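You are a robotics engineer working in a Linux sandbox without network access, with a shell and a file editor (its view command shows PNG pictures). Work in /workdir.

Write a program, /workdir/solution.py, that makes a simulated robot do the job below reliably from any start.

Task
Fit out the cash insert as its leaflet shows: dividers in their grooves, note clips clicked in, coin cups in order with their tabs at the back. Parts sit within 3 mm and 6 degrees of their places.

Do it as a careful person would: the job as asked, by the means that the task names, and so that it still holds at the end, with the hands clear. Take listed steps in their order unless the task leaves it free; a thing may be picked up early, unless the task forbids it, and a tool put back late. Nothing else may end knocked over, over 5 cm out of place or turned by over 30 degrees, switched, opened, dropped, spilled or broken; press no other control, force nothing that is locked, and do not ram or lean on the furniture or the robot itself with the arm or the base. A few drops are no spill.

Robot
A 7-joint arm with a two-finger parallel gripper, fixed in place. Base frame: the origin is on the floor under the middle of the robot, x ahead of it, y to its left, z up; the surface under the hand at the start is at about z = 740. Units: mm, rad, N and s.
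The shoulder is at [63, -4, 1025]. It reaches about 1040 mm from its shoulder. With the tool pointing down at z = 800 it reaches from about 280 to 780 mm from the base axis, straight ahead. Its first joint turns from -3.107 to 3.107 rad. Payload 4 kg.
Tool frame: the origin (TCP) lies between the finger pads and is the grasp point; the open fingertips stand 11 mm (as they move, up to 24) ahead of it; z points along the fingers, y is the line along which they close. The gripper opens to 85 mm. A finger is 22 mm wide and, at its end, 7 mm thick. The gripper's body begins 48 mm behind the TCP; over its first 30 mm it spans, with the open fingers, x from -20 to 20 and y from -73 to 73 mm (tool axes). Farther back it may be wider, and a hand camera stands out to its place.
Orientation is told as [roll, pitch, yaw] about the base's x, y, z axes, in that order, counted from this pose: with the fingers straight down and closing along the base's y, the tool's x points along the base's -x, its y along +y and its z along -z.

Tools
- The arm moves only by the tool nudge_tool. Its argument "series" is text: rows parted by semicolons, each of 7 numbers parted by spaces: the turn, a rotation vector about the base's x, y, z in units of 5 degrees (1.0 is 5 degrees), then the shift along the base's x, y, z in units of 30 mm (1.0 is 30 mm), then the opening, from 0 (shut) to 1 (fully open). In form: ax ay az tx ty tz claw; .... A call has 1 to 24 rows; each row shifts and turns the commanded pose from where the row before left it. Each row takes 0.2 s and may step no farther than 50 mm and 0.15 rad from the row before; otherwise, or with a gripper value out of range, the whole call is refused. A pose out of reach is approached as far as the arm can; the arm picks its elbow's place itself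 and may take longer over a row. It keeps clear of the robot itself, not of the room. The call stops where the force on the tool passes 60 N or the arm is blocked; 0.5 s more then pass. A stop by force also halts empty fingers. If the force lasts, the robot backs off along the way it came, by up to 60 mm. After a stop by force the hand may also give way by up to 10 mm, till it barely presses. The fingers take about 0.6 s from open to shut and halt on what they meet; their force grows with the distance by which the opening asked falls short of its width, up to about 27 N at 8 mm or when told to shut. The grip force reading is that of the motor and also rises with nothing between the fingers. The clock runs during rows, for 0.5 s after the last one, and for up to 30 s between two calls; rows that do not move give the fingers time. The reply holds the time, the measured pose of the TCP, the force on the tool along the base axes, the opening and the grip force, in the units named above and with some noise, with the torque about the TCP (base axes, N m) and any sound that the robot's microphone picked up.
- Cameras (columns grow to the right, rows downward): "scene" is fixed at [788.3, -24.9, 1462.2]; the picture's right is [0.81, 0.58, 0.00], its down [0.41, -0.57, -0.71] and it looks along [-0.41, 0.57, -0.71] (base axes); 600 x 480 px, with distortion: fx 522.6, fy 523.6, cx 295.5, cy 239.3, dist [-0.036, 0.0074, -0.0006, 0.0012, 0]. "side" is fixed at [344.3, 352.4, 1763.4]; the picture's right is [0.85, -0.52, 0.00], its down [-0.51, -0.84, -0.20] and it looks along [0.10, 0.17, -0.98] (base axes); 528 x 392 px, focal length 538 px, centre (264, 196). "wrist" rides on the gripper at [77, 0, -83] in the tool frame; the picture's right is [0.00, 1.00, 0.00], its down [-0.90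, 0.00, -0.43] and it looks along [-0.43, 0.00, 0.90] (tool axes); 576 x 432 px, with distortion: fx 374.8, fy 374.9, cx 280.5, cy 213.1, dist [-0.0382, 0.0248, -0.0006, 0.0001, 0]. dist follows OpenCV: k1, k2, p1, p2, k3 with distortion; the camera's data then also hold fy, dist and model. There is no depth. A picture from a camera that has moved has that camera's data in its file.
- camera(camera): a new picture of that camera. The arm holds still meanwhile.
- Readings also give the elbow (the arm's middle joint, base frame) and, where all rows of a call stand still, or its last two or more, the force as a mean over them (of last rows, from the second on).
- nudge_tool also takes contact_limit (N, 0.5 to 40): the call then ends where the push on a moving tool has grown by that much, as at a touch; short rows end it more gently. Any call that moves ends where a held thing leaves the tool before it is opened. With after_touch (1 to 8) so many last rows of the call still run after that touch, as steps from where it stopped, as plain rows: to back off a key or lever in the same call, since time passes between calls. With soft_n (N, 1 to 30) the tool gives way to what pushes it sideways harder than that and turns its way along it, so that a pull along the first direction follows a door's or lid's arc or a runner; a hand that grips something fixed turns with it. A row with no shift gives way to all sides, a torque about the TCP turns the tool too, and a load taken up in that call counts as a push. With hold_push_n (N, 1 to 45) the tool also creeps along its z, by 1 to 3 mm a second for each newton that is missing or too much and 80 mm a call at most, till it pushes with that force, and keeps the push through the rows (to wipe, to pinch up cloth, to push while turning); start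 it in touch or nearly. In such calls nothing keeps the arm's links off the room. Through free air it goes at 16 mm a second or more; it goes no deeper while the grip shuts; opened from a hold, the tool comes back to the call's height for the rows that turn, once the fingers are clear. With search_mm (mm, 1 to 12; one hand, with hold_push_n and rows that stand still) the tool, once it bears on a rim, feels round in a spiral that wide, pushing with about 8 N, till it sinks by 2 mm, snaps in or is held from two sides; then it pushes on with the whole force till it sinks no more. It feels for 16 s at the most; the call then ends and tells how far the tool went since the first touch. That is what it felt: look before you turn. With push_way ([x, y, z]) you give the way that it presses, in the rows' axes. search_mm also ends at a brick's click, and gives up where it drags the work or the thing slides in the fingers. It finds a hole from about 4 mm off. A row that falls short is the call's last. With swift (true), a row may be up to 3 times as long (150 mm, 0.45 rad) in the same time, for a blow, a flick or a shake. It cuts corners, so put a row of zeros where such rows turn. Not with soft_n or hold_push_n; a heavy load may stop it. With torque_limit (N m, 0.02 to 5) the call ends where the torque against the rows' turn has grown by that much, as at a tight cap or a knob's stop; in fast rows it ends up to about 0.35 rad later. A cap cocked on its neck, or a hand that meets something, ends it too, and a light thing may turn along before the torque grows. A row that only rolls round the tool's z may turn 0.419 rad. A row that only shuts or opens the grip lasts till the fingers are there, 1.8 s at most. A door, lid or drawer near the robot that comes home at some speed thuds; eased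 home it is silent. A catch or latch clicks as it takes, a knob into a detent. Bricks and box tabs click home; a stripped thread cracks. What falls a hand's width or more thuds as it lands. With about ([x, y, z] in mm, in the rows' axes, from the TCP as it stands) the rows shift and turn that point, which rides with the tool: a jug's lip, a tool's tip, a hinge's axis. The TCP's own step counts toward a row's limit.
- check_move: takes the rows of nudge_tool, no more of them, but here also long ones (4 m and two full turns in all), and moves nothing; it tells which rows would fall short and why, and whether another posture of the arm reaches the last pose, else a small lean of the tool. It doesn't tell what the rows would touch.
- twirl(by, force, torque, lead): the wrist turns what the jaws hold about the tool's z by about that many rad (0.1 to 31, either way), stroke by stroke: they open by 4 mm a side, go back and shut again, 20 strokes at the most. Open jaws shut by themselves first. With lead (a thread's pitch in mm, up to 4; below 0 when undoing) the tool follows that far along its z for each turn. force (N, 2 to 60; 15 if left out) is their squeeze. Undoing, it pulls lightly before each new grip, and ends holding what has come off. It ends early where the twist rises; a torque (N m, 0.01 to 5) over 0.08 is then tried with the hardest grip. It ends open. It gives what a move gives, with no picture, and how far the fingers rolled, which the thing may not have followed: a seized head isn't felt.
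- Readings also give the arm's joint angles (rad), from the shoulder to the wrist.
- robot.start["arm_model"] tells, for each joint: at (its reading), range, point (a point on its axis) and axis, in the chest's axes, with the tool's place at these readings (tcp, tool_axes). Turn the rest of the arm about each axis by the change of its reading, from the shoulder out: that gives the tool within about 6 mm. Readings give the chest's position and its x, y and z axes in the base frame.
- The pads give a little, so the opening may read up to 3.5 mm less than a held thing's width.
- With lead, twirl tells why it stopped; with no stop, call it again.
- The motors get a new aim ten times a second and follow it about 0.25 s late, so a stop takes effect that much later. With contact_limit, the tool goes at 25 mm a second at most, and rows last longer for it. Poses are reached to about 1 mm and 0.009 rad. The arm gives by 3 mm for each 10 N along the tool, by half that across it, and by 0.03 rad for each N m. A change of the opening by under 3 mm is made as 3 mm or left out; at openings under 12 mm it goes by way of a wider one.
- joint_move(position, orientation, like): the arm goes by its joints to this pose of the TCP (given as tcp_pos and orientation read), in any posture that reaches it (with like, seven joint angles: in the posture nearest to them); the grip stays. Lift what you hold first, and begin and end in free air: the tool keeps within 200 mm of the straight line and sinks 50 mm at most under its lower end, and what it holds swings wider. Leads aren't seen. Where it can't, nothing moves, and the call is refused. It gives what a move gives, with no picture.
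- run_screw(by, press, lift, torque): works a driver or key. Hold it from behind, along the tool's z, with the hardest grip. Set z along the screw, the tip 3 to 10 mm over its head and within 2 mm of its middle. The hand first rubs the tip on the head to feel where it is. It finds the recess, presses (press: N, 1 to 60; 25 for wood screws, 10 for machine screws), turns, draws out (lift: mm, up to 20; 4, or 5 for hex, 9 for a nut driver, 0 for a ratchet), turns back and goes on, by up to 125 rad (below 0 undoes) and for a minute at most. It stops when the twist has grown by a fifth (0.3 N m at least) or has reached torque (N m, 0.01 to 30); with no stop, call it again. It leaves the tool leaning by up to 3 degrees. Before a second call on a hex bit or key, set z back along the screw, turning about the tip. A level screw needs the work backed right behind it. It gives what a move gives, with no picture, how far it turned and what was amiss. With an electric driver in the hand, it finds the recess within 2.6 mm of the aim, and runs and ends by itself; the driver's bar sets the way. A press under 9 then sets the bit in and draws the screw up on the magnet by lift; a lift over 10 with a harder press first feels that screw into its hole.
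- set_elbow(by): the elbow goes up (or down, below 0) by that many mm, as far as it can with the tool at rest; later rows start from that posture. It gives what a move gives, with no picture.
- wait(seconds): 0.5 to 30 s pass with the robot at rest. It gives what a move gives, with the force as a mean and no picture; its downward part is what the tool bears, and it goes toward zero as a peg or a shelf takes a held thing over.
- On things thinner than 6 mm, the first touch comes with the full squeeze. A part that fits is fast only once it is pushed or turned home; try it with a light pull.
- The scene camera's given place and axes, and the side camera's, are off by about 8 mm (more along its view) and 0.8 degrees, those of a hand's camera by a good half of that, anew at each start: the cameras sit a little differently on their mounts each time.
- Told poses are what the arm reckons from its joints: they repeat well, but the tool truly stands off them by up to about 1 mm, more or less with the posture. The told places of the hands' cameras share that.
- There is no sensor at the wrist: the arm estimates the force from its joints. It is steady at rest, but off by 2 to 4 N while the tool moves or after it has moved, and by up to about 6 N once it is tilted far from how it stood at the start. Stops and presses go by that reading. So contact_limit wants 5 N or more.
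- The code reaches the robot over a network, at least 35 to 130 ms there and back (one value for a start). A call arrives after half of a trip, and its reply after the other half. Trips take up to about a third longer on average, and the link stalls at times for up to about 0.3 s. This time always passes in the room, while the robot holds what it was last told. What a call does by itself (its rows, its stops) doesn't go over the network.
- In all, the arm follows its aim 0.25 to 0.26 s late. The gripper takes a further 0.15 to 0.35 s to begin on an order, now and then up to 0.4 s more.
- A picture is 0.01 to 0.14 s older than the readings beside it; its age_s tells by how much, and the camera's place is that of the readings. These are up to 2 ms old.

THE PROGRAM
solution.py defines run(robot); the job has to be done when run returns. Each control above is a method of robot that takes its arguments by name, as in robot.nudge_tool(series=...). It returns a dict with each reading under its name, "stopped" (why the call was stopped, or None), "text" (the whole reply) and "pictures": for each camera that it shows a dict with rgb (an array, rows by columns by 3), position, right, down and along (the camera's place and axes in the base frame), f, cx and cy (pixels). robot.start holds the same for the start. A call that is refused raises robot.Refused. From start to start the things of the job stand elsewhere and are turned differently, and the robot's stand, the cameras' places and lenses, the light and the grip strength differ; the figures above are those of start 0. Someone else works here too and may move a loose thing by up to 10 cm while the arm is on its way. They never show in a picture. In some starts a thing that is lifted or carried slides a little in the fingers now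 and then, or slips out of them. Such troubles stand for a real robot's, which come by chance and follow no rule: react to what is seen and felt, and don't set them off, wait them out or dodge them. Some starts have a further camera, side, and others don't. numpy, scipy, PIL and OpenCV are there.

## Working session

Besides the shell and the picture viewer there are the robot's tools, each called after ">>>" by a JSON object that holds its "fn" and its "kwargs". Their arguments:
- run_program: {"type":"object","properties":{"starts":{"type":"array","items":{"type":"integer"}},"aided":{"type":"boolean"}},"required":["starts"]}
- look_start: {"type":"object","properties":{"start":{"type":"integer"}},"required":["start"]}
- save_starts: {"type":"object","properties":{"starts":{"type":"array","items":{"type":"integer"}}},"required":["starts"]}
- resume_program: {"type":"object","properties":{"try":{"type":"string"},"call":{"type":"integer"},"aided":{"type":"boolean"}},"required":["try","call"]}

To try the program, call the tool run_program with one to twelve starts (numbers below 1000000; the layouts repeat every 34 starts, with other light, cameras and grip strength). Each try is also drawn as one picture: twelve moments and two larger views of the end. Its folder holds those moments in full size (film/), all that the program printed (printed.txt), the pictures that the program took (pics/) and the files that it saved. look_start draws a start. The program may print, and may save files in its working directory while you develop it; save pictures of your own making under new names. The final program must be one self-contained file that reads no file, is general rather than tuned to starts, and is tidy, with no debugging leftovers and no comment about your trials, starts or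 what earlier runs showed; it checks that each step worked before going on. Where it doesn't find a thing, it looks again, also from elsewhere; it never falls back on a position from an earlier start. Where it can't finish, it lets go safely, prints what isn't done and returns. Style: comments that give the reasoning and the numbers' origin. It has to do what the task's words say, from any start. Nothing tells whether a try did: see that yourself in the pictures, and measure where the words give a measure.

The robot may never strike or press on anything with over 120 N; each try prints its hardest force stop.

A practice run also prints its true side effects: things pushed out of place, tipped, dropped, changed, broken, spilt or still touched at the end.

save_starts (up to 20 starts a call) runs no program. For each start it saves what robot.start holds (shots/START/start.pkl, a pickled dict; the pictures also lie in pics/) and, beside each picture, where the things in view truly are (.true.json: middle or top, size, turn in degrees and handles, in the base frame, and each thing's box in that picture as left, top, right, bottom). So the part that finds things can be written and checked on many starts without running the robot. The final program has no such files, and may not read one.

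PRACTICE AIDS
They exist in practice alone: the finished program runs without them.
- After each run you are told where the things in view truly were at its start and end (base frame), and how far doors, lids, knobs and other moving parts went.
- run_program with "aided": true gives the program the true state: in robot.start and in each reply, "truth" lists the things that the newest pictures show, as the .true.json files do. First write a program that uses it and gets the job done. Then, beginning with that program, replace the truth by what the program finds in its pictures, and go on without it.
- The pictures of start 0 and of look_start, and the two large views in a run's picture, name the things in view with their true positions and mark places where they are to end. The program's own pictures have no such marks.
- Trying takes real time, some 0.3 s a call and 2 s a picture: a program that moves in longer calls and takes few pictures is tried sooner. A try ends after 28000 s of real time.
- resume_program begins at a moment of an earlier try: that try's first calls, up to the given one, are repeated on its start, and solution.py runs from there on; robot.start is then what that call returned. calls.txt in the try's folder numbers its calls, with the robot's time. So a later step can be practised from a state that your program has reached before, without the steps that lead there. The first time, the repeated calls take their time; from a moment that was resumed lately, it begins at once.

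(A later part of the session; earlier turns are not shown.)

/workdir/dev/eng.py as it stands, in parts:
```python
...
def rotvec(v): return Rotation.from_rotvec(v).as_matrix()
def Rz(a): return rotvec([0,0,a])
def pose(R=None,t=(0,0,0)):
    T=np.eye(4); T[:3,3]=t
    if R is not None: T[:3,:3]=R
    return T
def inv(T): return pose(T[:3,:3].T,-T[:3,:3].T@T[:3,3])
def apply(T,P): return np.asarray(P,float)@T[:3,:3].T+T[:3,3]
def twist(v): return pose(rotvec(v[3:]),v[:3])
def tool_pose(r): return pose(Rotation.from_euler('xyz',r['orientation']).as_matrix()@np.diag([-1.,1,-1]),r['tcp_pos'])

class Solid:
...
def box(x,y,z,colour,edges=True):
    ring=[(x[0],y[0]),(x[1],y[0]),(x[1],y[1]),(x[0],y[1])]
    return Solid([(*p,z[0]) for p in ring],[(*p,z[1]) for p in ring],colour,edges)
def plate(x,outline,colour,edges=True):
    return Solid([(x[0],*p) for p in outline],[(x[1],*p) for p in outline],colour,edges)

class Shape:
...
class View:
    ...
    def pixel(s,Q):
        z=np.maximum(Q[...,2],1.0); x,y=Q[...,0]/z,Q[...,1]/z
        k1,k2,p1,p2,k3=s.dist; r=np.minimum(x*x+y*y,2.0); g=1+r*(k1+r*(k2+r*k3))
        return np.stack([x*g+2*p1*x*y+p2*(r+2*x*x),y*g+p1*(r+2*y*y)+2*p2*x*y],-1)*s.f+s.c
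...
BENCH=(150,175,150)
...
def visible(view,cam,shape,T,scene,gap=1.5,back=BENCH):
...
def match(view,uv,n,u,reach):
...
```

```bash
cd /workdir; cat > dev/v1.py <<'E'
import numpy as np, cv2, pickle
from scipy.spatial.transform import Rotation
np.set_printoptions(suppress=True,linewidth=200,precision=2)
#ENG
DARK=(88,86,86); CREAM=(205,200,180); HIDE=(np.nan,)*3
TRAY=(112,113,116); ORANGE=(235,135,60); STEEL=(200,200,190)
COLS=dict(white=(205,202,190),yellow=(190,150,25),green=(50,125,60),blue=(50,95,165),red=(165,45,45))
def insert_shape():
    S=[box((-138,138),(-123.4,126.5),(0,6),DARK),box((-138,138),(-123.4,-118.7),(0,30),DARK),box((-138,138),(-126,-123.4),(0,34),CREAM),
       box((-138,138),(99.6,109),(0,40),DARK),box((-138,138),(117.4,126.5),(0,40),DARK),box((-133.2,133.2),(-44.1,-36.8),(0,32),DARK)]
    xs=[-138]+[k*66.55+d for k in (-1.5,-.5,.5,1.5) for d in (-7.2,7.2)]+[138]
    for k,x in enumerate(zip(xs,xs[1:])): S.append(box(x,(109,117.4),(0,28),(44,43,43),False) if k%2 else box(x,(109,117.4),(0,40),DARK))
    for s in (-1,1):
        S.append(box(sorted((s*133.15,s*137.85)),(-123.4,99.6),(0,40),DARK))
        for k in (-1,0,1):
            for y in ((-36.8,-30.3),(93.1,99.6)): S.append(box(sorted((k*66.5+s*3.7,k*66.5+s*5.25)),y,(0,32.3),DARK))
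    for k in (-1.5,-.5,.5,1.5): S.append(box((k*53.2-.8,k*53.2+.8),(-118.7,-44.1),(0,12.8),DARK))
    return Shape(S)
def cup_shape(colour):
    S=[box((-22,22),(-33,33),(0,2),tuple(0.8*c for c in colour),False),box((-16.6,16.6),(32.6,35.2),(29,50),colour)]
    for s in (-1,1):
        r=lambda a,b,z:[(s*a,-b+2,z),(s*a,b-2,z),(s*(a-2.6),b-2,z),(s*(a-2.6),-b+2,z)]
        S.append(Solid(r(22.7,34.4,0),r(24.75,36,30),colour))
        r=lambda a,b,z:[(-a+2,s*b,z),(a-2,s*b,z),(a-2,s*(b-2.6),z),(-a+2,s*(b-2.6),z)]
        S.append(Solid(r(22.7,34.4,0),r(24.75,36,30),colour))
    return Shape(S,2.0)
INSERT=insert_shape(); CUPS={k:cup_shape(c) for k,c in COLS.items()}
DIVIDER=Shape([plate((-1.41,1.41),[(67.5,0),(67.5,36),(45.3,50),(-45.3,50),(-67.5,36),(-67.5,0)],STEEL)],2.0)
CLIP=Shape([box((-11.6,11.6),(-9.6,9.6),(0,18),ORANGE)],1.5)
def tip(w): return 24.3-13.3*((w/85)**2*0.75+(w/85)**6*0.25)
def hand_mask(w):
    h=w/2; S=[]; z=tip(w)
    for s in (-1,1):
        ring=lambda x,y0,y1,z:[(-x,s*y0,z),(x,s*y0,z),(x,s*y1,z),(-x,s*y1,z)]
        S.append(Solid(ring(12.5,h-0.7,h+10,z+1.5),ring(12.5,h-0.7,h+20,z-37),HIDE,False))
        S.append(Solid(ring(16,h-0.7,h+30,z-35),ring(22,h-0.7,h+60,z-80),HIDE,False))
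    return Shape(S)
def equations(v,cam,shape,T,scene,reach,back):
    i,uv,n,u=visible(v,cam,shape,T,scene,back=back)
    if len(i)<3: return np.zeros((0,3)),np.zeros((0,3)),np.zeros(0),np.zeros(0),np.zeros(0)
    off,st=match(v,uv,n,u,reach)
    w=np.minimum(st/0.06,1)**2/(1+(off/max(0.5,reach/4))**2)**2
    P=apply(T,shape.points[i]); Q=apply(inv(cam),P)
    G=np.stack([((v.pixel(Q+e*0.01)-uv)*n).sum(1)/0.01 for e in np.eye(3)],1)@cam[:3,:3].T
    return P,G,off,w,(st>0.02)&(np.abs(off)<1)
def jac(P,G,F):
    g=G@F[:3,:3]; return np.c_[g,np.cross(apply(inv(F),P),g)]
def refine(v,cam,shape,T0,sigma,others,reaches=(5,3,2,2),F=None,back=BENCH):
    F=T0 if F is None else F; d=np.zeros(6); T=T0; W=1/np.array(sigma)**2
    for reach in reaches:
        P,G,off,w,good=equations(v,cam,shape,T,[(shape,T),(v.mask,v.hand)]+others,reach,back)
        J=jac(P,G,F@twist(d))
        d+=np.linalg.solve(J.T@(J*w[:,None])+np.diag(W),J.T@(w*off)-W*d)
        T=F@twist(d)@inv(F)@T0
    return T,(good.mean() if len(good) else 0,len(good)),d
def calibrate(V,T0,reaches=(14,12,10,8,6,4,3,2,2)):
    n=12+6*len(V); x=np.zeros(n)
    W=1/np.r_[[5]*3+[.01]*3,30,30,.5,1e-4,1e-4,1,([.2]*3+[.0005]*3)*len(V)]**2
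    for reach in reaches:
        H=np.diag(W); g=-W*x; T=T0@twist(x[6:12]); q=[]
        for k,v in enumerate(V):
            cam=v.told@twist(x[:6])@twist(x[12+6*k:18+6*k])
            P,G,off,w,good=equations(v,cam,INSERT,T,[(INSERT,T),(v.mask,v.hand)],reach,BENCH)
            J=np.zeros((len(P),n)); J[:,:6]=J[:,12+6*k:18+6*k]=-jac(P,G,cam); J[:,6:12]=jac(P,G,T)
            H=H+J.T@(J*w[:,None]); g=g+J.T@(w*off); q.append(good.mean())
        x+=np.linalg.solve(H,g)
    print('calib',x[:3],np.degrees(x[3:6]),q,x[12:].reshape(-1,6)[:,:3].ravel())
    return twist(x[:6]),T0@twist(x[6:12])
DOWN=np.array([[0,1.,0],[1,0,0],[0,0,-1]])
def hand_R(yaw,tilt): return Rz(yaw)@rotvec([tilt,0,0])@DOWN
def yaw_of(T): return np.arctan2(T[1,0],T[0,0])
def up(T,dz): return pose(T[:3,:3],T[:3,3]+(0,0,dz))
def show(T): return '%s %s'%(T[:3,3],Rotation.from_matrix(T[:3,:3]).as_euler('xyz',degrees=True))
class Arm:
    def __init__(s,robot):
        s.r=robot; s.last=robot.start; s.aim=tool_pose(s.last); s.claw=1.0; s.X=np.eye(4); s.log=[]
        m=robot.start['arm_model']; s.shoulder=np.array(m['point'][1])+robot.start['chest position']
    @property
    def T(s): return tool_pose(s.last)
    def reach(s,T): return np.linalg.norm(apply(T,(0,0,-309.5))-s.shoulder)
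    def go(s,*Ts,step=45,width=None,still=1,tag='',**k):
        if width is not None: s.claw=width/85
        rows=[]; A=s.aim
        for T in Ts:
            d=T[:3,3]-A[:3,3]; rv=Rotation.from_matrix(T[:3,:3]@A[:3,:3].T).as_rotvec()
            n=max(1,int(np.ceil(max(np.linalg.norm(d)/step,np.linalg.norm(rv)/0.14))))
            rows+=[[*rv/n/np.radians(5),*d/n/30,s.claw]]*n; A=T
        rows+=[[0]*6+[s.claw]]*still
        for i in range(0,len(rows),24):
            s.last=s.r.nudge_tool(series='; '.join(' '.join('%.4f'%v for v in r) for r in rows[i:i+24]),**k)
            if s.last['stopped']: break
        start=s.aim; s.aim=A.copy()
        extra={k:v for k,v in s.last.items() if k not in ('stopped','text','clock','tcp_pos','orientation','wrist_force','wrist_torque','grip_width','grip_force','joint angles','elbow',"joints allow a turn about the tool's z of",'chest position','chest axes','truth','pictures')}
        print('  go',tag,'t',s.last['clock'],A[:3,3],'err',s.T[:3,3]-A[:3,3],'F',s.last['wrist_force'],s.last['wrist_torque'],'w',s.last['grip_width'],s.last['grip_force'],'j',np.array(s.last['joint angles']),s.last['stopped'] or '',extra or '')
        if s.last['stopped']:
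            d=A[:3,3]-start[:3,3]
            if len(Ts)==1 and 'as far along' in s.last['stopped'] and np.linalg.norm(d)>0.1: s.aim=pose(A[:3,:3],start[:3,3]+d*((s.T[:3,3]-start[:3,3])@d)/(d@d))
            else: s.aim=s.T
        elif np.linalg.norm(s.T[:3,3]-A[:3,3])>4 and np.linalg.norm(s.last['wrist_force'])<6: s.aim=s.T
        elif not k and np.linalg.norm(s.last['wrist_force'])<5: s.aim[:3,3]+=0.2*(s.T[:3,3]-A[:3,3])
        return s.last['stopped']
    def grip(s,w): s.go(width=w,tag='grip')
    def look(s,tag=''):
        r=s.r.camera(camera='wrist'); v=View(r['pictures']['wrist'],s.T); v.mask=hand_mask(s.last['grip_width']); v.cam=v.told@s.X
        s.log.append((dict(s.last,tag=tag,X=s.X),r)); s.truth=r.get('truth'); return v
    def over(s,p,yaw,tilt,dist):
        R=hand_R(yaw,tilt); return pose(R,np.array(p)-R@(np.array([-0.43,0,0.903])*dist+(77,0,-83)))
def grasp_pose(kind,tilt):
    R=hand_R(0,tilt); low=7*np.sin(tilt)+4*(1-np.cos(tilt))
    if kind=='divider': p,w=np.array([0,32*np.tan(tilt)/2,18+low]),3
    if kind=='clip': p,w=np.array([0,6*np.tan(tilt),2.5+low]),24
    if kind=='cup': p,w=np.array([0,32+6*np.tan(tilt),35+low]),34
    return pose(R,p-R[:,2]*tip(w))
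def run(robot):
    a=Arm(robot)
    try: job(robot,a)
    finally: pickle.dump(a.log,open('log.pkl','wb'))
def job(robot,a):
    TR=robot.start['truth']; tp=lambda t,z:pose(Rz(np.radians(t['yaw'])),(*t['centre'][:2],z))
    I=[tp(t,740) for t in TR if 'spare' in t['name']][0]
    c=I[:3,3]+(0,0,25); az=np.arctan2(c[1],c[0]-60)-np.pi/2
    V=[]
    for yaw,tilt,dist in ((0,0.44,430),(1.2,0.1,300),(-1.2,0.1,300)):
        a.go(a.over(c,az+yaw,tilt,dist),tag='cal'); V.append(a.look('cal'))
    a.X,I=calibrate(V,I); print('insert',show(I)); z0=I[2,3]
    placed=[]
    todo=[]
    for t,k in zip([t for t in TR if 'divider' in t['name']],(-1,0,1)): todo.append(('divider',DIVIDER,tp(t,z0+4),pose(t=(66.5*k,31.4,6)),26))
    for t,k in zip([t for t in TR if 'clip' in t['name']],(-1.5,-.5,.5,1.5)): todo.append(('clip',CLIP,tp(t,z0)@pose(rotvec([0.05,0,0]),(0,35,38.3)),pose(t=(66.55*k,113.2,40)),33))
    cups=[t for t in TR if 'cup' in t['name']]
    for t,k,n in zip(cups,range(-2,3),COLS): todo.append(('cup',CUPS[n],tp(t,z0+4),pose(t=(53.2*k,-81.4,6)),44))
    for kind,shape,T,slot,opening in todo:
        print('=====',kind,show(T))
        for tilt in np.arange(0.2,0.9,0.05):
            G=grasp_pose(kind,tilt)
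            if max(a.reach(up(T@G,75)),a.reach(up(I@slot@G,75)))<712: break
        print('tilt',tilt)
        a.go(up(a.aim,max(0,880-a.aim[2,3])),up(T@G,110),width=60,tag='to part')
        v=a.look('far '+kind); sig={'divider':(10,10,.3,1e-3,.02,.2),'clip':(10,10,.5,.02,.01,.2),'cup':(10,10,.3,1e-3,1e-3,.2)}[kind]
        T,q,d=refine(v,v.cam,shape,T,sig,[],(8,6,4,3,2),back=TRAY); print('  far',show(T),q)
        a.go(up(T@G,45),width=opening,tag='pre')
        v=a.look('near '+kind); T,q,d=refine(v,v.cam,shape,T,(1,1,.3,*np.minimum(sig[3:],0.01)),[],back=TRAY); print('  near',show(T),q,d[:3])
        a.go(T@G,contact_limit=8,step=10,still=0,tag='down')
        a.grip(0)
        v=a.look('grasp '+kind)
        Hh=inv(a.T)@T
        T1,q,d=refine(v,v.cam,shape,T,(2,1,2,.005,.03,.01),[],F=a.T,back=TRAY); print('  grasped',q,d[:3],np.degrees(d[3:]))
        a.go(up(a.aim,20),step=10,still=0,tag='lift'); a.go(up(a.aim,55),tag='lift')
        v=a.look('lifted '+kind)
        T1,q,d=refine(v,v.cam,shape,a.T@Hh,(2,1,2,.005,.03,.01),[],F=a.T,back=TRAY); print('  lifted',q,d[:3],np.degrees(d[3:]))
        Hh=inv(a.T)@T1
        hov={'divider':42,'clip':20,'cup':38}[kind]
        a.go(up(I@slot@inv(Hh),75),up(I@slot@inv(Hh),hov),tag='carry')
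        v=a.look('hover '+kind)
        others=[(s,I@p) for s,p in placed]
        T1,q,d=refine(v,v.cam,shape,a.T@Hh,(2,1,1,.005,.01,.01),[(INSERT,I)]+others,F=a.T); print('  hover',q,d[:3],np.degrees(d[3:]))
        Hh=inv(a.T)@T1
        I,q,d=refine(v,v.cam,INSERT,I,(3,3,.3,1e-3,1e-3,.02),[(shape,T1)]+others); print('  insert',q,d[:3],np.degrees(d[3:]))
        goal=I@slot@inv(Hh)
        a.go(up(goal,hov-3),tag='align')
        a.go(up(goal,-2),step=4,contact_limit=10,still=0,tag='insert'); print('  depth',(a.T@Hh)[2,3]-(I@slot)[2,3])
        if kind=='clip':
            a.look('touch clip')
            for k in range(6):
                a.go(up(a.aim,-2),tag='push',still=2); print('  depth',(a.T@Hh)[2,3]-(I@slot)[2,3])
                if a.last['wrist_force'][2]>30: break
            a.go(up(goal,0),tag='relax')
        a.look('seated '+kind)
        a.grip(opening if kind!='divider' else 16)
        a.go(up(a.aim,30),step=15,still=0); a.go(up(a.aim,70),width=60)
        placed.append((shape,slot))
        v=a.look('after '+kind); others=[(s,I@p) for s,p in placed]
        I,q,d=refine(v,v.cam,INSERT,I,(3,3,.3,1e-3,1e-3,.02),others); print('  insert after',q,d[:3],np.degrees(d[3:]))
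        T1,q,d=refine(v,v.cam,shape,I@slot,(2,2,2,.03,.03,.03),others[:-1]+[(INSERT,I)]); print('  part after',q,d[:3],np.degrees(d[3:]))
    a.go(a.over(c,az,0.44,330)); a.look('end')
E
cat > dev/mk.py <<'E'
import sys
s=open(sys.argv[1]).read().replace('#ENG',open('dev/eng.py').read())
open('solution.py','w').write(s)
E
python3 dev/mk.py dev/v1.py; python3 -c "import solution"
```

```text
(no output)
```

>>> {"fn": "run_program", "kwargs": {"starts": [0], "aided": true}}

```text
start 0: the program ran to its end; ended at 304 s after 268 calls; force stops 0; side effects: none; picture: runs/008_start0/film.png
truly, at the start (base frame, mm): spare cash insert middle [408.0, 531.0, 760.0], turned -46.0 degrees; note divider middle [594.0, 435.0, 769.0], turned -40.0 degrees; note divider middle [630.0, 404.0, 769.0], turned -40.0 degrees; note divider middle [667.0, 373.0, 769.0], turned -40.0 degrees; coin cup middle [149.0, 680.0, 769.0], turned -45.0 degrees; coin cup middle [292.0, 825.0, 769.0], turned -45.0 degrees; coin cup middle [279.0, 698.0, 769.0], turned -45.0 degrees; coin cup middle [205.0, 624.0, 769.0], turned -45.0 degrees; coin cup middle [222.0, 754.0, 769.0], turned -45.0 degrees; note clip middle [491.0, 332.0, 770.0], turned -40.0 degrees; note clip middle [521.0, 306.0, 770.0], turned -40.0 degrees; note clip middle [552.0, 280.0, 770.0], turned -40.0 degrees; note clip middle [582.0, 254.0, 770.0], turned -40.0 degrees; narrow parts tray middle [579.0, 343.0, 759.0], turned -40.0 degrees
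truly, at the end (base frame, mm): spare cash insert middle [408.0, 532.0, 760.0], turned -47.0 degrees; note divider middle [383.0, 600.0, 787.0], turned -46.0 degrees; note divider middle [431.0, 554.0, 771.0], turned -46.0 degrees; note divider middle [477.0, 506.0, 771.0], turned -47.0 degrees; coin cup middle [276.0, 554.0, 771.0], turned -46.0 degrees; coin cup middle [312.0, 515.0, 771.0], turned -47.0 degrees; coin cup middle [348.0, 476.0, 771.0], turned -47.0 degrees; coin cup middle [385.0, 437.0, 771.0], turned -47.0 degrees; coin cup middle [226.0, 758.0, 769.0], turned -44.0 degrees; note clip middle [395.0, 657.0, 774.0], turned -46.0 degrees; note clip middle [441.0, 609.0, 774.0], turned -47.0 degrees; note clip middle [487.0, 561.0, 774.0], turned -47.0 degrees; note clip middle [532.0, 512.0, 774.0], turned -47.0 degrees; narrow parts tray middle [578.0, 342.0, 759.0], turned -40.0 degrees; narrow parts tray middle [250.0, 726.0, 746.0], turned -45.0 degrees; cash insert leaflet middle [694.0, 708.0, 873.0], turned -40.0 degrees
 [ 0.38 -0.16 -0.67] F [0.3, 0.1, 1.3] [0.11, 0.1, 0.1] w 44.0 0.2 j [ 1.52  1.2   0.32  0.68 -0.07  0.96 -0.63]  
  go grip t 288.5 [240.32 772.16 803.17] err [ 0.28 -0.46  0.23] F [0.6, 0.1, 0.9] [0.16, 0.17, 0.09] w 34.0 27.5 j [ 1.52  1.2   0.32  0.68 -0.07  0.95 -0.63]  {'mean force': [0.39, 0.19, 1.07]}
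  grasped (np.float64(0.625), 72) [-0.13  0.17  0.31] [-0.04 -0.55  0.14]
  go lift t 289.7 [240.38 772.06 823.21] err [0.12 0.04 0.49] F [-0.8, 0.9, 0.0] [0.01, -0.03, -0.06] w 34.0 0.1 j [ 1.52  1.18  0.32  0.66 -0.07  0.99 -0.62]  
  go lift t 290.4 [240.4  772.07 878.31] err [  0.3   -0.07 -47.41] F [0.3, 0.7, 0.5] [-0.05, 0.17, -0.04] w 0.0 21.7 j [ 1.52  1.17  0.32  0.65 -0.07  1.   -0.62] stopped in row 1: the held thing left the tool; the commanded pose is now the measured one {'stopped in row 1': 'the held thing left the tool; the commanded pose is now the measured one'}
  lifted (np.float64(0.1), 30) [ 0.11 -0.13 -0.03] [ 0.02  0.06 -0.06]
  go carry t 293.6 [441.49 414.86 842.86] err [-0.39 -0.16 -0.36] F [0.5, -1.1, 0.4] [0.27, 0.2, 0.08] w 0.0 22.1 j [ 0.89  0.61  0.07  1.83 -0.05  0.3  -0.04]  
  hover (np.float64(0.10344827586206896), 29) [0.09 0.57 0.06] [-0.03  0.01 -0.02]
  insert (np.float64(0.9080459770114943), 174) [ 0.52 -0.16 -0.05] [ 0.  0. -0.]
  go align t 294.9 [441.26 414.71 839.83] err [ 0.34  0.19 -0.23] F [0.3, -1.4, 1.4] [0.27, 0.14, 0.1] w 0.0 22.1 j [ 0.89  0.62  0.07  1.83 -0.05  0.29 -0.04]  
  go insert t 297.6 [441.26 414.71 802.83] err [-0.16 -0.31 -0.63] F [-0.3, -0.1, 1.8] [0.06, 0.14, 0.05] w 0.0 21.5 j [ 0.88  0.69  0.06  1.86 -0.05  0.19 -0.04]  
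  depth -2.581540537462729
  go grip t 299.4 [441.26 414.71 802.83] err [-0.36  0.59 -0.23] F [-1.3, 1.1, 0.1] [0.2, 0.14, 0.05] w 43.5 0.0 j [ 0.88  0.69  0.06  1.86 -0.05  0.19 -0.04]  {'mean force': [-0.63, 0.54, 1.18]}
  go  t 300.5 [441.19 414.83 832.78] err [ 0.61 -0.23  0.32] F [-0.5, 0.7, 0.8] [0.0, 0.0, -0.02] w 43.5 0.0 j [ 0.89  0.63  0.07  1.84 -0.05  0.27 -0.04]  
  go  t 301.8 [441.31 414.78 902.85] err [-0.11  0.12  0.25] F [1.5, -0.2, 1.4] [0.12, 0.39, 0.07] w 60.8 0.0 j [ 0.9   0.51  0.08  1.77 -0.03  0.46 -0.05]  
  insert after (np.float64(0.8690807799442897), 359) [-0.08 -0.14  0.08] [-0.02 -0.01  0.03]
  part after (np.float64(0.34418604651162793), 215) [-0.77  0.52  3.54] [ 1.46 -0.1   0.16]
  go  t 303.6 [389.99 503.52 987.16] err [0.31 0.38 0.24] F [2.0, 0.0, 3.2] [-0.08, 0.33, 0.13] w 60.8 0.0 j [ 1.    0.46  0.03  1.55 -0.03  0.69  0.03]
```

```bash
cd /workdir; ls; ls dev tmp runs; cat dev/eng.py
```

```text
dev
pics
runs
shots
solution.py
start0
tmp
dev:
eng.py
fit_ins.py
mk.py
models.py
offfit.py
sweep.py
v1.py

runs:
002_start1
004_start0
005_start0
006_start0
007_start0
008_start0

tmp:
a.png
b.png
crop.py
ins.pkl
ins2.pkl
lib0.py
mont.py
s1.py
s2.py
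s3.py
import numpy as np, cv2
from scipy.spatial.transform import Rotation
def rotvec(v): return Rotation.from_rotvec(v).as_matrix()
def Rz(a): return rotvec([0,0,a])
def pose(R=None,t=(0,0,0)):
    T=np.eye(4); T[:3,3]=t
    if R is not None: T[:3,:3]=R
    return T
def inv(T): return pose(T[:3,:3].T,-T[:3,:3].T@T[:3,3])
def apply(T,P): return np.asarray(P,float)@T[:3,:3].T+T[:3,3]
def twist(v): return pose(rotvec(v[3:]),v[:3])
def tool_pose(r): return pose(Rotation.from_euler('xyz',r['orientation']).as_matrix()@np.diag([-1.,1,-1]),r['tcp_pos'])

class Solid:
    def __init__(s,lower,upper,colour,edges=True):
        lower,upper=np.array(lower,float),np.array(upper,float); n=len(lower)
        mid=(lower.mean(0)+upper.mean(0))/2
        faces=[lower[:3],upper[:3]]+[(lower[i],lower[(i+1)%n],upper[i]) for i in range(n)]
        s.planes=[]
        for a,b,c in faces:
            N=np.cross(b-a,c-a); N/=np.linalg.norm(N)
            if N@(mid-a)>0: N=-N
            s.planes.append([*N,N@a])
        s.edges=[(r[i],r[(i+1)%n]) for r in (lower,upper) for i in range(n)]+list(zip(lower,upper)) if edges else []
        s.colour=colour; s.corners=np.vstack([lower,upper])
def box(x,y,z,colour,edges=True):
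    ring=[(x[0],y[0]),(x[1],y[0]),(x[1],y[1]),(x[0],y[1])]
    return Solid([(*p,z[0]) for p in ring],[(*p,z[1]) for p in ring],colour,edges)
def plate(x,outline,colour,edges=True):
    return Solid([(x[0],*p) for p in outline],[(x[1],*p) for p in outline],colour,edges)

class Shape:
    def __init__(s,solids,spacing=3.0):
        k=max(len(b.planes) for b in solids)
        s.planes=np.array([b.planes+[b.planes[0]]*(k-len(b.planes)) for b in solids],np.float32)
        s.colours=np.array([b.colour for b in solids],float)
        s.edges=np.array([e for b in solids for e in b.edges]).reshape(-1,2,3)
        C=np.vstack([b.corners for b in solids]); s.lo,s.hi=C.min(0),C.max(0)
        L=np.linalg.norm(s.edges[:,1]-s.edges[:,0],axis=1)
        n=np.where(L<2.5,0,np.maximum(1,(L/spacing).astype(int)))
        s.ei=np.repeat(np.arange(len(L)),n)
        s.et=np.concatenate([(np.arange(m)+0.5)/max(m,1) for m in n]) if len(L) else np.zeros(0)
        s.points,s.dirs=s.sample(s.ei,s.et)
    def sample(s,ei,et):
        d=s.edges[ei,1]-s.edges[ei,0]
        return s.edges[ei,0]+d*et[:,None],d/np.linalg.norm(d,axis=1,keepdims=True)
    def cast(s,o,D):
        with np.errstate(divide='ignore',invalid='ignore'):
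            a,b=(s.lo-o)/D,(s.hi-o)/D
            near=np.flatnonzero(np.minimum(a,b).max(1)<=np.maximum(a,b).min(1))
            N=s.planes[...,:3]
            den=np.einsum('skj,nj->ksn',N,D[near].astype(np.float32))
            t=(s.planes[...,3]-N@o.astype(np.float32)).T[:,:,None]/den
        tin=np.where(den<0,t,-np.inf); enter=tin.max(0); leave=np.where(den>=0,t,np.inf).min(0)
        enter[(enter>leave)|(enter<=0)]=np.inf
        which=enter.argmin(0); i=np.arange(len(near))
        face=tin[:,which,i].argmax(0)
        return near,enter[which,i],N[which,face],s.colours[which]

class View:
    def __init__(s,pic,hand=None):
        s.rgb=pic['rgb']; s.hand=hand
        s.img=cv2.GaussianBlur(s.rgb.astype(np.float32),(0,0),0.6)
        R=np.array([pic['right'],pic['down'],pic['along']]).T
        u,_,vt=np.linalg.svd(R); s.told=pose(u@vt,pic['position'])
        s.f=np.array([pic['f'],pic.get('fy',pic['f'])]); s.c=np.array([pic['cx'],pic['cy']])
        s.dist=np.array(pic.get('dist',np.zeros(5)),float)
    def pixel(s,Q):
        z=np.maximum(Q[...,2],1.0); x,y=Q[...,0]/z,Q[...,1]/z
        k1,k2,p1,p2,k3=s.dist; r=np.minimum(x*x+y*y,2.0); g=1+r*(k1+r*(k2+r*k3))
        return np.stack([x*g+2*p1*x*y+p2*(r+2*x*x),y*g+p1*(r+2*y*y)+2*p2*x*y],-1)*s.f+s.c
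    def rays(s,uv):
        K=np.array([[s.f[0],0,s.c[0]],[0,s.f[1],s.c[1]],[0,0,1]])
        xy=cv2.undistortPoints(np.asarray(uv,float).reshape(-1,1,2),K,s.dist).reshape(-1,2)
        return np.c_[xy,np.ones(len(xy))]
BENCH=(150,175,150)
def render(cam,D,scene,back=BENCH):
    """depth and colour along camera rays D"""
    depth=np.full(len(D),np.inf); col=np.tile(np.array(back,float),(len(D),1))
    for shape,T in scene:
        M=inv(T)@cam
        near,t,N,c=shape.cast(M[:3,3],D@M[:3,:3].T)
        k=t<depth[near]; depth[near[k]]=t[k]
        up=np.clip(N[k]@T[2,:3],0,1)
        col[near[k]]=c[k]*(0.5+0.5*up)[:,None]
    return depth,col
def visible(view,cam,shape,T,scene,gap=1.5,back=BENCH):
    M=inv(cam)@T
    Q=apply(M,shape.points); uv=view.pixel(Q)
    h,w=view.rgb.shape[:2]
    tang=view.pixel(Q+0.5*shape.dirs@M[:3,:3].T)-uv; L=np.linalg.norm(tang,axis=1)
    i=np.flatnonzero((Q[:,2]>30)&(uv>4).all(1)&(uv<(w-5,h-5)).all(1)&(L*Q[:,2]/view.f[0]>0.15))
    n=np.c_[-tang[i,1],tang[i,0]]/L[i,None]; D=Q[i]/Q[i,2:]
    off=np.c_[n/view.f,np.zeros(len(i))]
    d,c=render(cam,np.vstack([D+g*off for g in (-gap,-0.05,0.05,gap)]),scene,back)
    d=d.reshape(4,-1); c=c.reshape(4,-1,3)
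    step=c[2]-c[1]; size=np.linalg.norm(step,axis=1)
    ok=(np.abs(d[1:3].min(0)-Q[i,2])<0.7)&(size>0.22*np.linalg.norm(c[1]+c[2],axis=1)/2)
    ok&=(np.linalg.norm(c[0]-c[1],axis=1)<0.3*size)&(np.linalg.norm(c[3]-c[2],axis=1)<0.3*size)&~np.isnan(c).any((0,2))
    return i[ok],uv[i][ok],n[ok],step[ok]/size[ok,None]
def profile(view,uv,n,u,reach):
    s=np.arange(-reach-1,reach+1.01,0.5); t=np.c_[n[:,1],-n[:,0]]
    prof=0
    for k in (-1.2,0,1.2):
        P=(uv[:,None]+s[None,:,None]*n[:,None]+k*t[:,None]).astype(np.float32)
        prof=prof+cv2.remap(view.img,P[...,0],P[...,1],cv2.INTER_CUBIC,borderMode=cv2.BORDER_REPLICATE)/3
    g=np.einsum('nsc,nc->ns',prof[:,2:]-prof[:,:-2],u)
    return s[1:-1],g,np.linalg.norm(prof[:,1:-1],axis=2)
def match(view,uv,n,u,reach):
    s,g,level=profile(view,uv,n,u,reach)
    rel=g/(level+40)
    peak=(g[:,1:-1]>=g[:,:-2])&(g[:,1:-1]>g[:,2:])
    score=np.where(peak,np.sqrt(np.maximum(rel[:,1:-1],0))*np.exp(-0.5*(s[1:-1]/(0.8*reach))**2),0)
    j=score.argmax(1)+1; r=np.arange(len(uv))
    a,b,c=g[r,j-1],g[r,j],g[r,j+1]
    off=s[j]+0.25*(a-c)/np.minimum(a-2*b+c,-1e-6)
    strength=np.where(score.max(1)>0,rel[r,j],0)
    return np.clip(off,-reach,reach),strength
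```

```bash
cd /workdir; cat dev/v1.py; cat dev/mk.py
```

```text
import numpy as np, cv2, pickle
from scipy.spatial.transform import Rotation
np.set_printoptions(suppress=True,linewidth=200,precision=2)
#ENG
DARK=(88,86,86); CREAM=(205,200,180); HIDE=(np.nan,)*3
TRAY=(112,113,116); ORANGE=(235,135,60); STEEL=(200,200,190)
COLS=dict(white=(205,202,190),yellow=(190,150,25),green=(50,125,60),blue=(50,95,165),red=(165,45,45))
def insert_shape():
    S=[box((-138,138),(-123.4,126.5),(0,6),DARK),box((-138,138),(-123.4,-118.7),(0,30),DARK),box((-138,138),(-126,-123.4),(0,34),CREAM),
       box((-138,138),(99.6,109),(0,40),DARK),box((-138,138),(117.4,126.5),(0,40),DARK),box((-133.2,133.2),(-44.1,-36.8),(0,32),DARK)]
    xs=[-138]+[k*66.55+d for k in (-1.5,-.5,.5,1.5) for d in (-7.2,7.2)]+[138]
    for k,x in enumerate(zip(xs,xs[1:])): S.append(box(x,(109,117.4),(0,28),(44,43,43),False) if k%2 else box(x,(109,117.4),(0,40),DARK))
    for s in (-1,1):
        S.append(box(sorted((s*133.15,s*137.85)),(-123.4,99.6),(0,40),DARK))
        for k in (-1,0,1):
            for y in ((-36.8,-30.3),(93.1,99.6)): S.append(box(sorted((k*66.5+s*3.7,k*66.5+s*5.25)),y,(0,32.3),DARK))
    for k in (-1.5,-.5,.5,1.5): S.append(box((k*53.2-.8,k*53.2+.8),(-118.7,-44.1),(0,12.8),DARK))
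    return Shape(S)
def cup_shape(colour):
    S=[box((-22,22),(-33,33),(0,2),tuple(0.8*c for c in colour),False),box((-16.6,16.6),(32.6,35.2),(29,50),colour)]
    for s in (-1,1):
        r=lambda a,b,z:[(s*a,-b+2,z),(s*a,b-2,z),(s*(a-2.6),b-2,z),(s*(a-2.6),-b+2,z)]
        S.append(Solid(r(22.7,34.4,0),r(24.75,36,30),colour))
        r=lambda a,b,z:[(-a+2,s*b,z),(a-2,s*b,z),(a-2,s*(b-2.6),z),(-a+2,s*(b-2.6),z)]
        S.append(Solid(r(22.7,34.4,0),r(24.75,36,30),colour))
    return Shape(S,2.0)
INSERT=insert_shape(); CUPS={k:cup_shape(c) for k,c in COLS.items()}
DIVIDER=Shape([plate((-1.41,1.41),[(67.5,0),(67.5,36),(45.3,50),(-45.3,50),(-67.5,36),(-67.5,0)],STEEL)],2.0)
CLIP=Shape([box((-11.6,11.6),(-9.6,9.6),(0,18),ORANGE)],1.5)
def tip(w): return 24.3-13.3*((w/85)**2*0.75+(w/85)**6*0.25)
def hand_mask(w):
    h=w/2; S=[]; z=tip(w)
    for s in (-1,1):
        ring=lambda x,y0,y1,z:[(-x,s*y0,z),(x,s*y0,z),(x,s*y1,z),(-x,s*y1,z)]
        S.append(Solid(ring(12.5,h-0.7,h+10,z+1.5),ring(12.5,h-0.7,h+20,z-37),HIDE,False))
        S.append(Solid(ring(16,h-0.7,h+30,z-35),ring(22,h-0.7,h+60,z-80),HIDE,False))
    return Shape(S)
def equations(v,cam,shape,T,scene,reach,back):
    i,uv,n,u=visible(v,cam,shape,T,scene,back=back)
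    if len(i)<3: return np.zeros((0,3)),np.zeros((0,3)),np.zeros(0),np.zeros(0),np.zeros(0)
    off,st=match(v,uv,n,u,reach)
    w=np.minimum(st/0.06,1)**2/(1+(off/max(0.5,reach/4))**2)**2
    P=apply(T,shape.points[i]); Q=apply(inv(cam),P)
    G=np.stack([((v.pixel(Q+e*0.01)-uv)*n).sum(1)/0.01 for e in np.eye(3)],1)@cam[:3,:3].T
    return P,G,off,w,(st>0.02)&(np.abs(off)<1)
def jac(P,G,F):
    g=G@F[:3,:3]; return np.c_[g,np.cross(apply(inv(F),P),g)]
def refine(v,cam,shape,T0,sigma,others,reaches=(5,3,2,2),F=None,back=BENCH):
    F=T0 if F is None else F; d=np.zeros(6); T=T0; W=1/np.array(sigma)**2
    for reach in reaches:
        P,G,off,w,good=equations(v,cam,shape,T,[(shape,T),(v.mask,v.hand)]+others,reach,back)
        J=jac(P,G,F@twist(d))
        d+=np.linalg.solve(J.T@(J*w[:,None])+np.diag(W),J.T@(w*off)-W*d)
        T=F@twist(d)@inv(F)@T0
    return T,(good.mean() if len(good) else 0,len(good)),d
def calibrate(V,T0,reaches=(14,12,10,8,6,4,3,2,2)):
    n=12+6*len(V); x=np.zeros(n)
    W=1/np.r_[[5]*3+[.01]*3,30,30,.5,1e-4,1e-4,1,([.2]*3+[.0005]*3)*len(V)]**2
    for reach in reaches:
        H=np.diag(W); g=-W*x; T=T0@twist(x[6:12]); q=[]
        for k,v in enumerate(V):
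            cam=v.told@twist(x[:6])@twist(x[12+6*k:18+6*k])
            P,G,off,w,good=equations(v,cam,INSERT,T,[(INSERT,T),(v.mask,v.hand)],reach,BENCH)
            J=np.zeros((len(P),n)); J[:,:6]=J[:,12+6*k:18+6*k]=-jac(P,G,cam); J[:,6:12]=jac(P,G,T)
            H=H+J.T@(J*w[:,None]); g=g+J.T@(w*off); q.append(good.mean())
        x+=np.linalg.solve(H,g)
    print('calib',x[:3],np.degrees(x[3:6]),q,x[12:].reshape(-1,6)[:,:3].ravel())
    return twist(x[:6]),T0@twist(x[6:12])
DOWN=np.array([[0,1.,0],[1,0,0],[0,0,-1]])
def hand_R(yaw,tilt): return Rz(yaw)@rotvec([tilt,0,0])@DOWN
def yaw_of(T): return np.arctan2(T[1,0],T[0,0])
def up(T,dz): return pose(T[:3,:3],T[:3,3]+(0,0,dz))
def show(T): return '%s %s'%(T[:3,3],Rotation.from_matrix(T[:3,:3]).as_euler('xyz',degrees=True))
class Arm:
    def __init__(s,robot):
        s.r=robot; s.last=robot.start; s.aim=tool_pose(s.last); s.claw=1.0; s.X=np.eye(4); s.log=[]
        m=robot.start['arm_model']; s.shoulder=np.array(m['point'][1])+robot.start['chest position']
    @property
    def T(s): return tool_pose(s.last)
    def reach(s,T): return np.linalg.norm(apply(T,(0,0,-309.5))-s.shoulder)
    def go(s,*Ts,step=45,width=None,still=1,tag='',**k):
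        if width is not None: s.claw=width/85
        rows=[]; A=s.aim
        for T in Ts:
            d=T[:3,3]-A[:3,3]; rv=Rotation.from_matrix(T[:3,:3]@A[:3,:3].T).as_rotvec()
            n=max(1,int(np.ceil(max(np.linalg.norm(d)/step,np.linalg.norm(rv)/0.14))))
            rows+=[[*rv/n/np.radians(5),*d/n/30,s.claw]]*n; A=T
        rows+=[[0]*6+[s.claw]]*still
        for i in range(0,len(rows),24):
            s.last=s.r.nudge_tool(series='; '.join(' '.join('%.4f'%v for v in r) for r in rows[i:i+24]),**k)
            if s.last['stopped']: break
        start=s.aim; s.aim=A.copy()
        extra={k:v for k,v in s.last.items() if k not in ('stopped','text','clock','tcp_pos','orientation','wrist_force','wrist_torque','grip_width','grip_force','joint angles','elbow',"joints allow a turn about the tool's z of",'chest position','chest axes','truth','pictures')}
        print('  go',tag,'t',s.last['clock'],A[:3,3],'err',s.T[:3,3]-A[:3,3],'F',s.last['wrist_force'],s.last['wrist_torque'],'w',s.last['grip_width'],s.last['grip_force'],'j',np.array(s.last['joint angles']),s.last['stopped'] or '',extra or '')
        if s.last['stopped']:
            d=A[:3,3]-start[:3,3]
            if len(Ts)==1 and 'as far along' in s.last['stopped'] and np.linalg.norm(d)>0.1: s.aim=pose(A[:3,:3],start[:3,3]+d*((s.T[:3,3]-start[:3,3])@d)/(d@d))
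            else: s.aim=s.T
        elif np.linalg.norm(s.T[:3,3]-A[:3,3])>4 and np.linalg.norm(s.last['wrist_force'])<6: s.aim=s.T
        elif not k and np.linalg.norm(s.last['wrist_force'])<5: s.aim[:3,3]+=0.2*(s.T[:3,3]-A[:3,3])
        return s.last['stopped']
    def grip(s,w): s.go(width=w,tag='grip')
    def look(s,tag=''):
        r=s.r.camera(camera='wrist'); v=View(r['pictures']['wrist'],s.T); v.mask=hand_mask(s.last['grip_width']); v.cam=v.told@s.X
        s.log.append((dict(s.last,tag=tag,X=s.X),r)); s.truth=r.get('truth'); return v
    def over(s,p,yaw,tilt,dist):
        R=hand_R(yaw,tilt); return pose(R,np.array(p)-R@(np.array([-0.43,0,0.903])*dist+(77,0,-83)))
def grasp_pose(kind,tilt):
    R=hand_R(0,tilt); low=7*np.sin(tilt)+4*(1-np.cos(tilt))
    if kind=='divider': p,w=np.array([0,32*np.tan(tilt)/2,18+low]),3
    if kind=='clip': p,w=np.array([0,6*np.tan(tilt),2.5+low]),24
    if kind=='cup': p,w=np.array([0,32+6*np.tan(tilt),35+low]),34
    return pose(R,p-R[:,2]*tip(w))
def run(robot):
    a=Arm(robot)
    try: job(robot,a)
    finally: pickle.dump(a.log,open('log.pkl','wb'))
def job(robot,a):
    TR=robot.start['truth']; tp=lambda t,z:pose(Rz(np.radians(t['yaw'])),(*t['centre'][:2],z))
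    I=[tp(t,740) for t in TR if 'spare' in t['name']][0]
    c=I[:3,3]+(0,0,25); az=np.arctan2(c[1],c[0]-60)-np.pi/2
    V=[]
    for yaw,tilt,dist in ((0,0.44,430),(1.2,0.1,300),(-1.2,0.1,300)):
        a.go(a.over(c,az+yaw,tilt,dist),tag='cal'); V.append(a.look('cal'))
    a.X,I=calibrate(V,I); print('insert',show(I)); z0=I[2,3]
    placed=[]
    todo=[]
    for t,k in zip([t for t in TR if 'divider' in t['name']],(-1,0,1)): todo.append(('divider',DIVIDER,tp(t,z0+4),pose(t=(66.5*k,31.4,6)),26))
    for t,k in zip([t for t in TR if 'clip' in t['name']],(-1.5,-.5,.5,1.5)): todo.append(('clip',CLIP,tp(t,z0)@pose(rotvec([0.05,0,0]),(0,35,38.3)),pose(t=(66.55*k,113.2,40)),33))
    cups=[t for t in TR if 'cup' in t['name']]
    for t,k,n in zip(cups,range(-2,3),COLS): todo.append(('cup',CUPS[n],tp(t,z0+4),pose(t=(53.2*k,-81.4,6)),44))
    for kind,shape,T,slot,opening in todo:
        print('=====',kind,show(T))
        for tilt in np.arange(0.2,0.9,0.05):
            G=grasp_pose(kind,tilt)
            if max(a.reach(up(T@G,75)),a.reach(up(I@slot@G,75)))<712: break
        print('tilt',tilt)
        a.go(up(a.aim,max(0,880-a.aim[2,3])),up(T@G,110),width=60,tag='to part')
        v=a.look('far '+kind); sig={'divider':(10,10,.3,1e-3,.02,.2),'clip':(10,10,.5,.02,.01,.2),'cup':(10,10,.3,1e-3,1e-3,.2)}[kind]
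        T,q,d=refine(v,v.cam,shape,T,sig,[],(8,6,4,3,2),back=TRAY); print('  far',show(T),q)
        a.go(up(T@G,45),width=opening,tag='pre')
        v=a.look('near '+kind); T,q,d=refine(v,v.cam,shape,T,(1,1,.3,*np.minimum(sig[3:],0.01)),[],back=TRAY); print('  near',show(T),q,d[:3])
        a.go(T@G,contact_limit=8,step=10,still=0,tag='down')
        a.grip(0)
        v=a.look('grasp '+kind)
        Hh=inv(a.T)@T
        T1,q,d=refine(v,v.cam,shape,T,(2,1,2,.005,.03,.01),[],F=a.T,back=TRAY); print('  grasped',q,d[:3],np.degrees(d[3:]))
        a.go(up(a.aim,20),step=10,still=0,tag='lift'); a.go(up(a.aim,55),tag='lift')
        v=a.look('lifted '+kind)
        T1,q,d=refine(v,v.cam,shape,a.T@Hh,(2,1,2,.005,.03,.01),[],F=a.T,back=TRAY); print('  lifted',q,d[:3],np.degrees(d[3:]))
        Hh=inv(a.T)@T1
        hov={'divider':42,'clip':20,'cup':38}[kind]
        a.go(up(I@slot@inv(Hh),75),up(I@slot@inv(Hh),hov),tag='carry')
        v=a.look('hover '+kind)
        others=[(s,I@p) for s,p in placed]
        T1,q,d=refine(v,v.cam,shape,a.T@Hh,(2,1,1,.005,.01,.01),[(INSERT,I)]+others,F=a.T); print('  hover',q,d[:3],np.degrees(d[3:]))
        Hh=inv(a.T)@T1
        I,q,d=refine(v,v.cam,INSERT,I,(3,3,.3,1e-3,1e-3,.02),[(shape,T1)]+others); print('  insert',q,d[:3],np.degrees(d[3:]))
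        goal=I@slot@inv(Hh)
        a.go(up(goal,hov-3),tag='align')
        a.go(up(goal,-2),step=4,contact_limit=10,still=0,tag='insert'); print('  depth',(a.T@Hh)[2,3]-(I@slot)[2,3])
        if kind=='clip':
            a.look('touch clip')
            for k in range(6):
                a.go(up(a.aim,-2),tag='push',still=2); print('  depth',(a.T@Hh)[2,3]-(I@slot)[2,3])
                if a.last['wrist_force'][2]>30: break
            a.go(up(goal,0),tag='relax')
        a.look('seated '+kind)
        a.grip(opening if kind!='divider' else 16)
        a.go(up(a.aim,30),step=15,still=0); a.go(up(a.aim,70),width=60)
        placed.append((shape,slot))
        v=a.look('after '+kind); others=[(s,I@p) for s,p in placed]
        I,q,d=refine(v,v.cam,INSERT,I,(3,3,.3,1e-3,1e-3,.02),others); print('  insert after',q,d[:3],np.degrees(d[3:]))
        T1,q,d=refine(v,v.cam,shape,I@slot,(2,2,2,.03,.03,.03),others[:-1]+[(INSERT,I)]); print('  part after',q,d[:3],np.degrees(d[3:]))
    a.go(a.over(c,az,0.44,330)); a.look('end')
import sys
s=open(sys.argv[1]).read().replace('#ENG',open('dev/eng.py').read())
open('solution.py','w').write(s)
```

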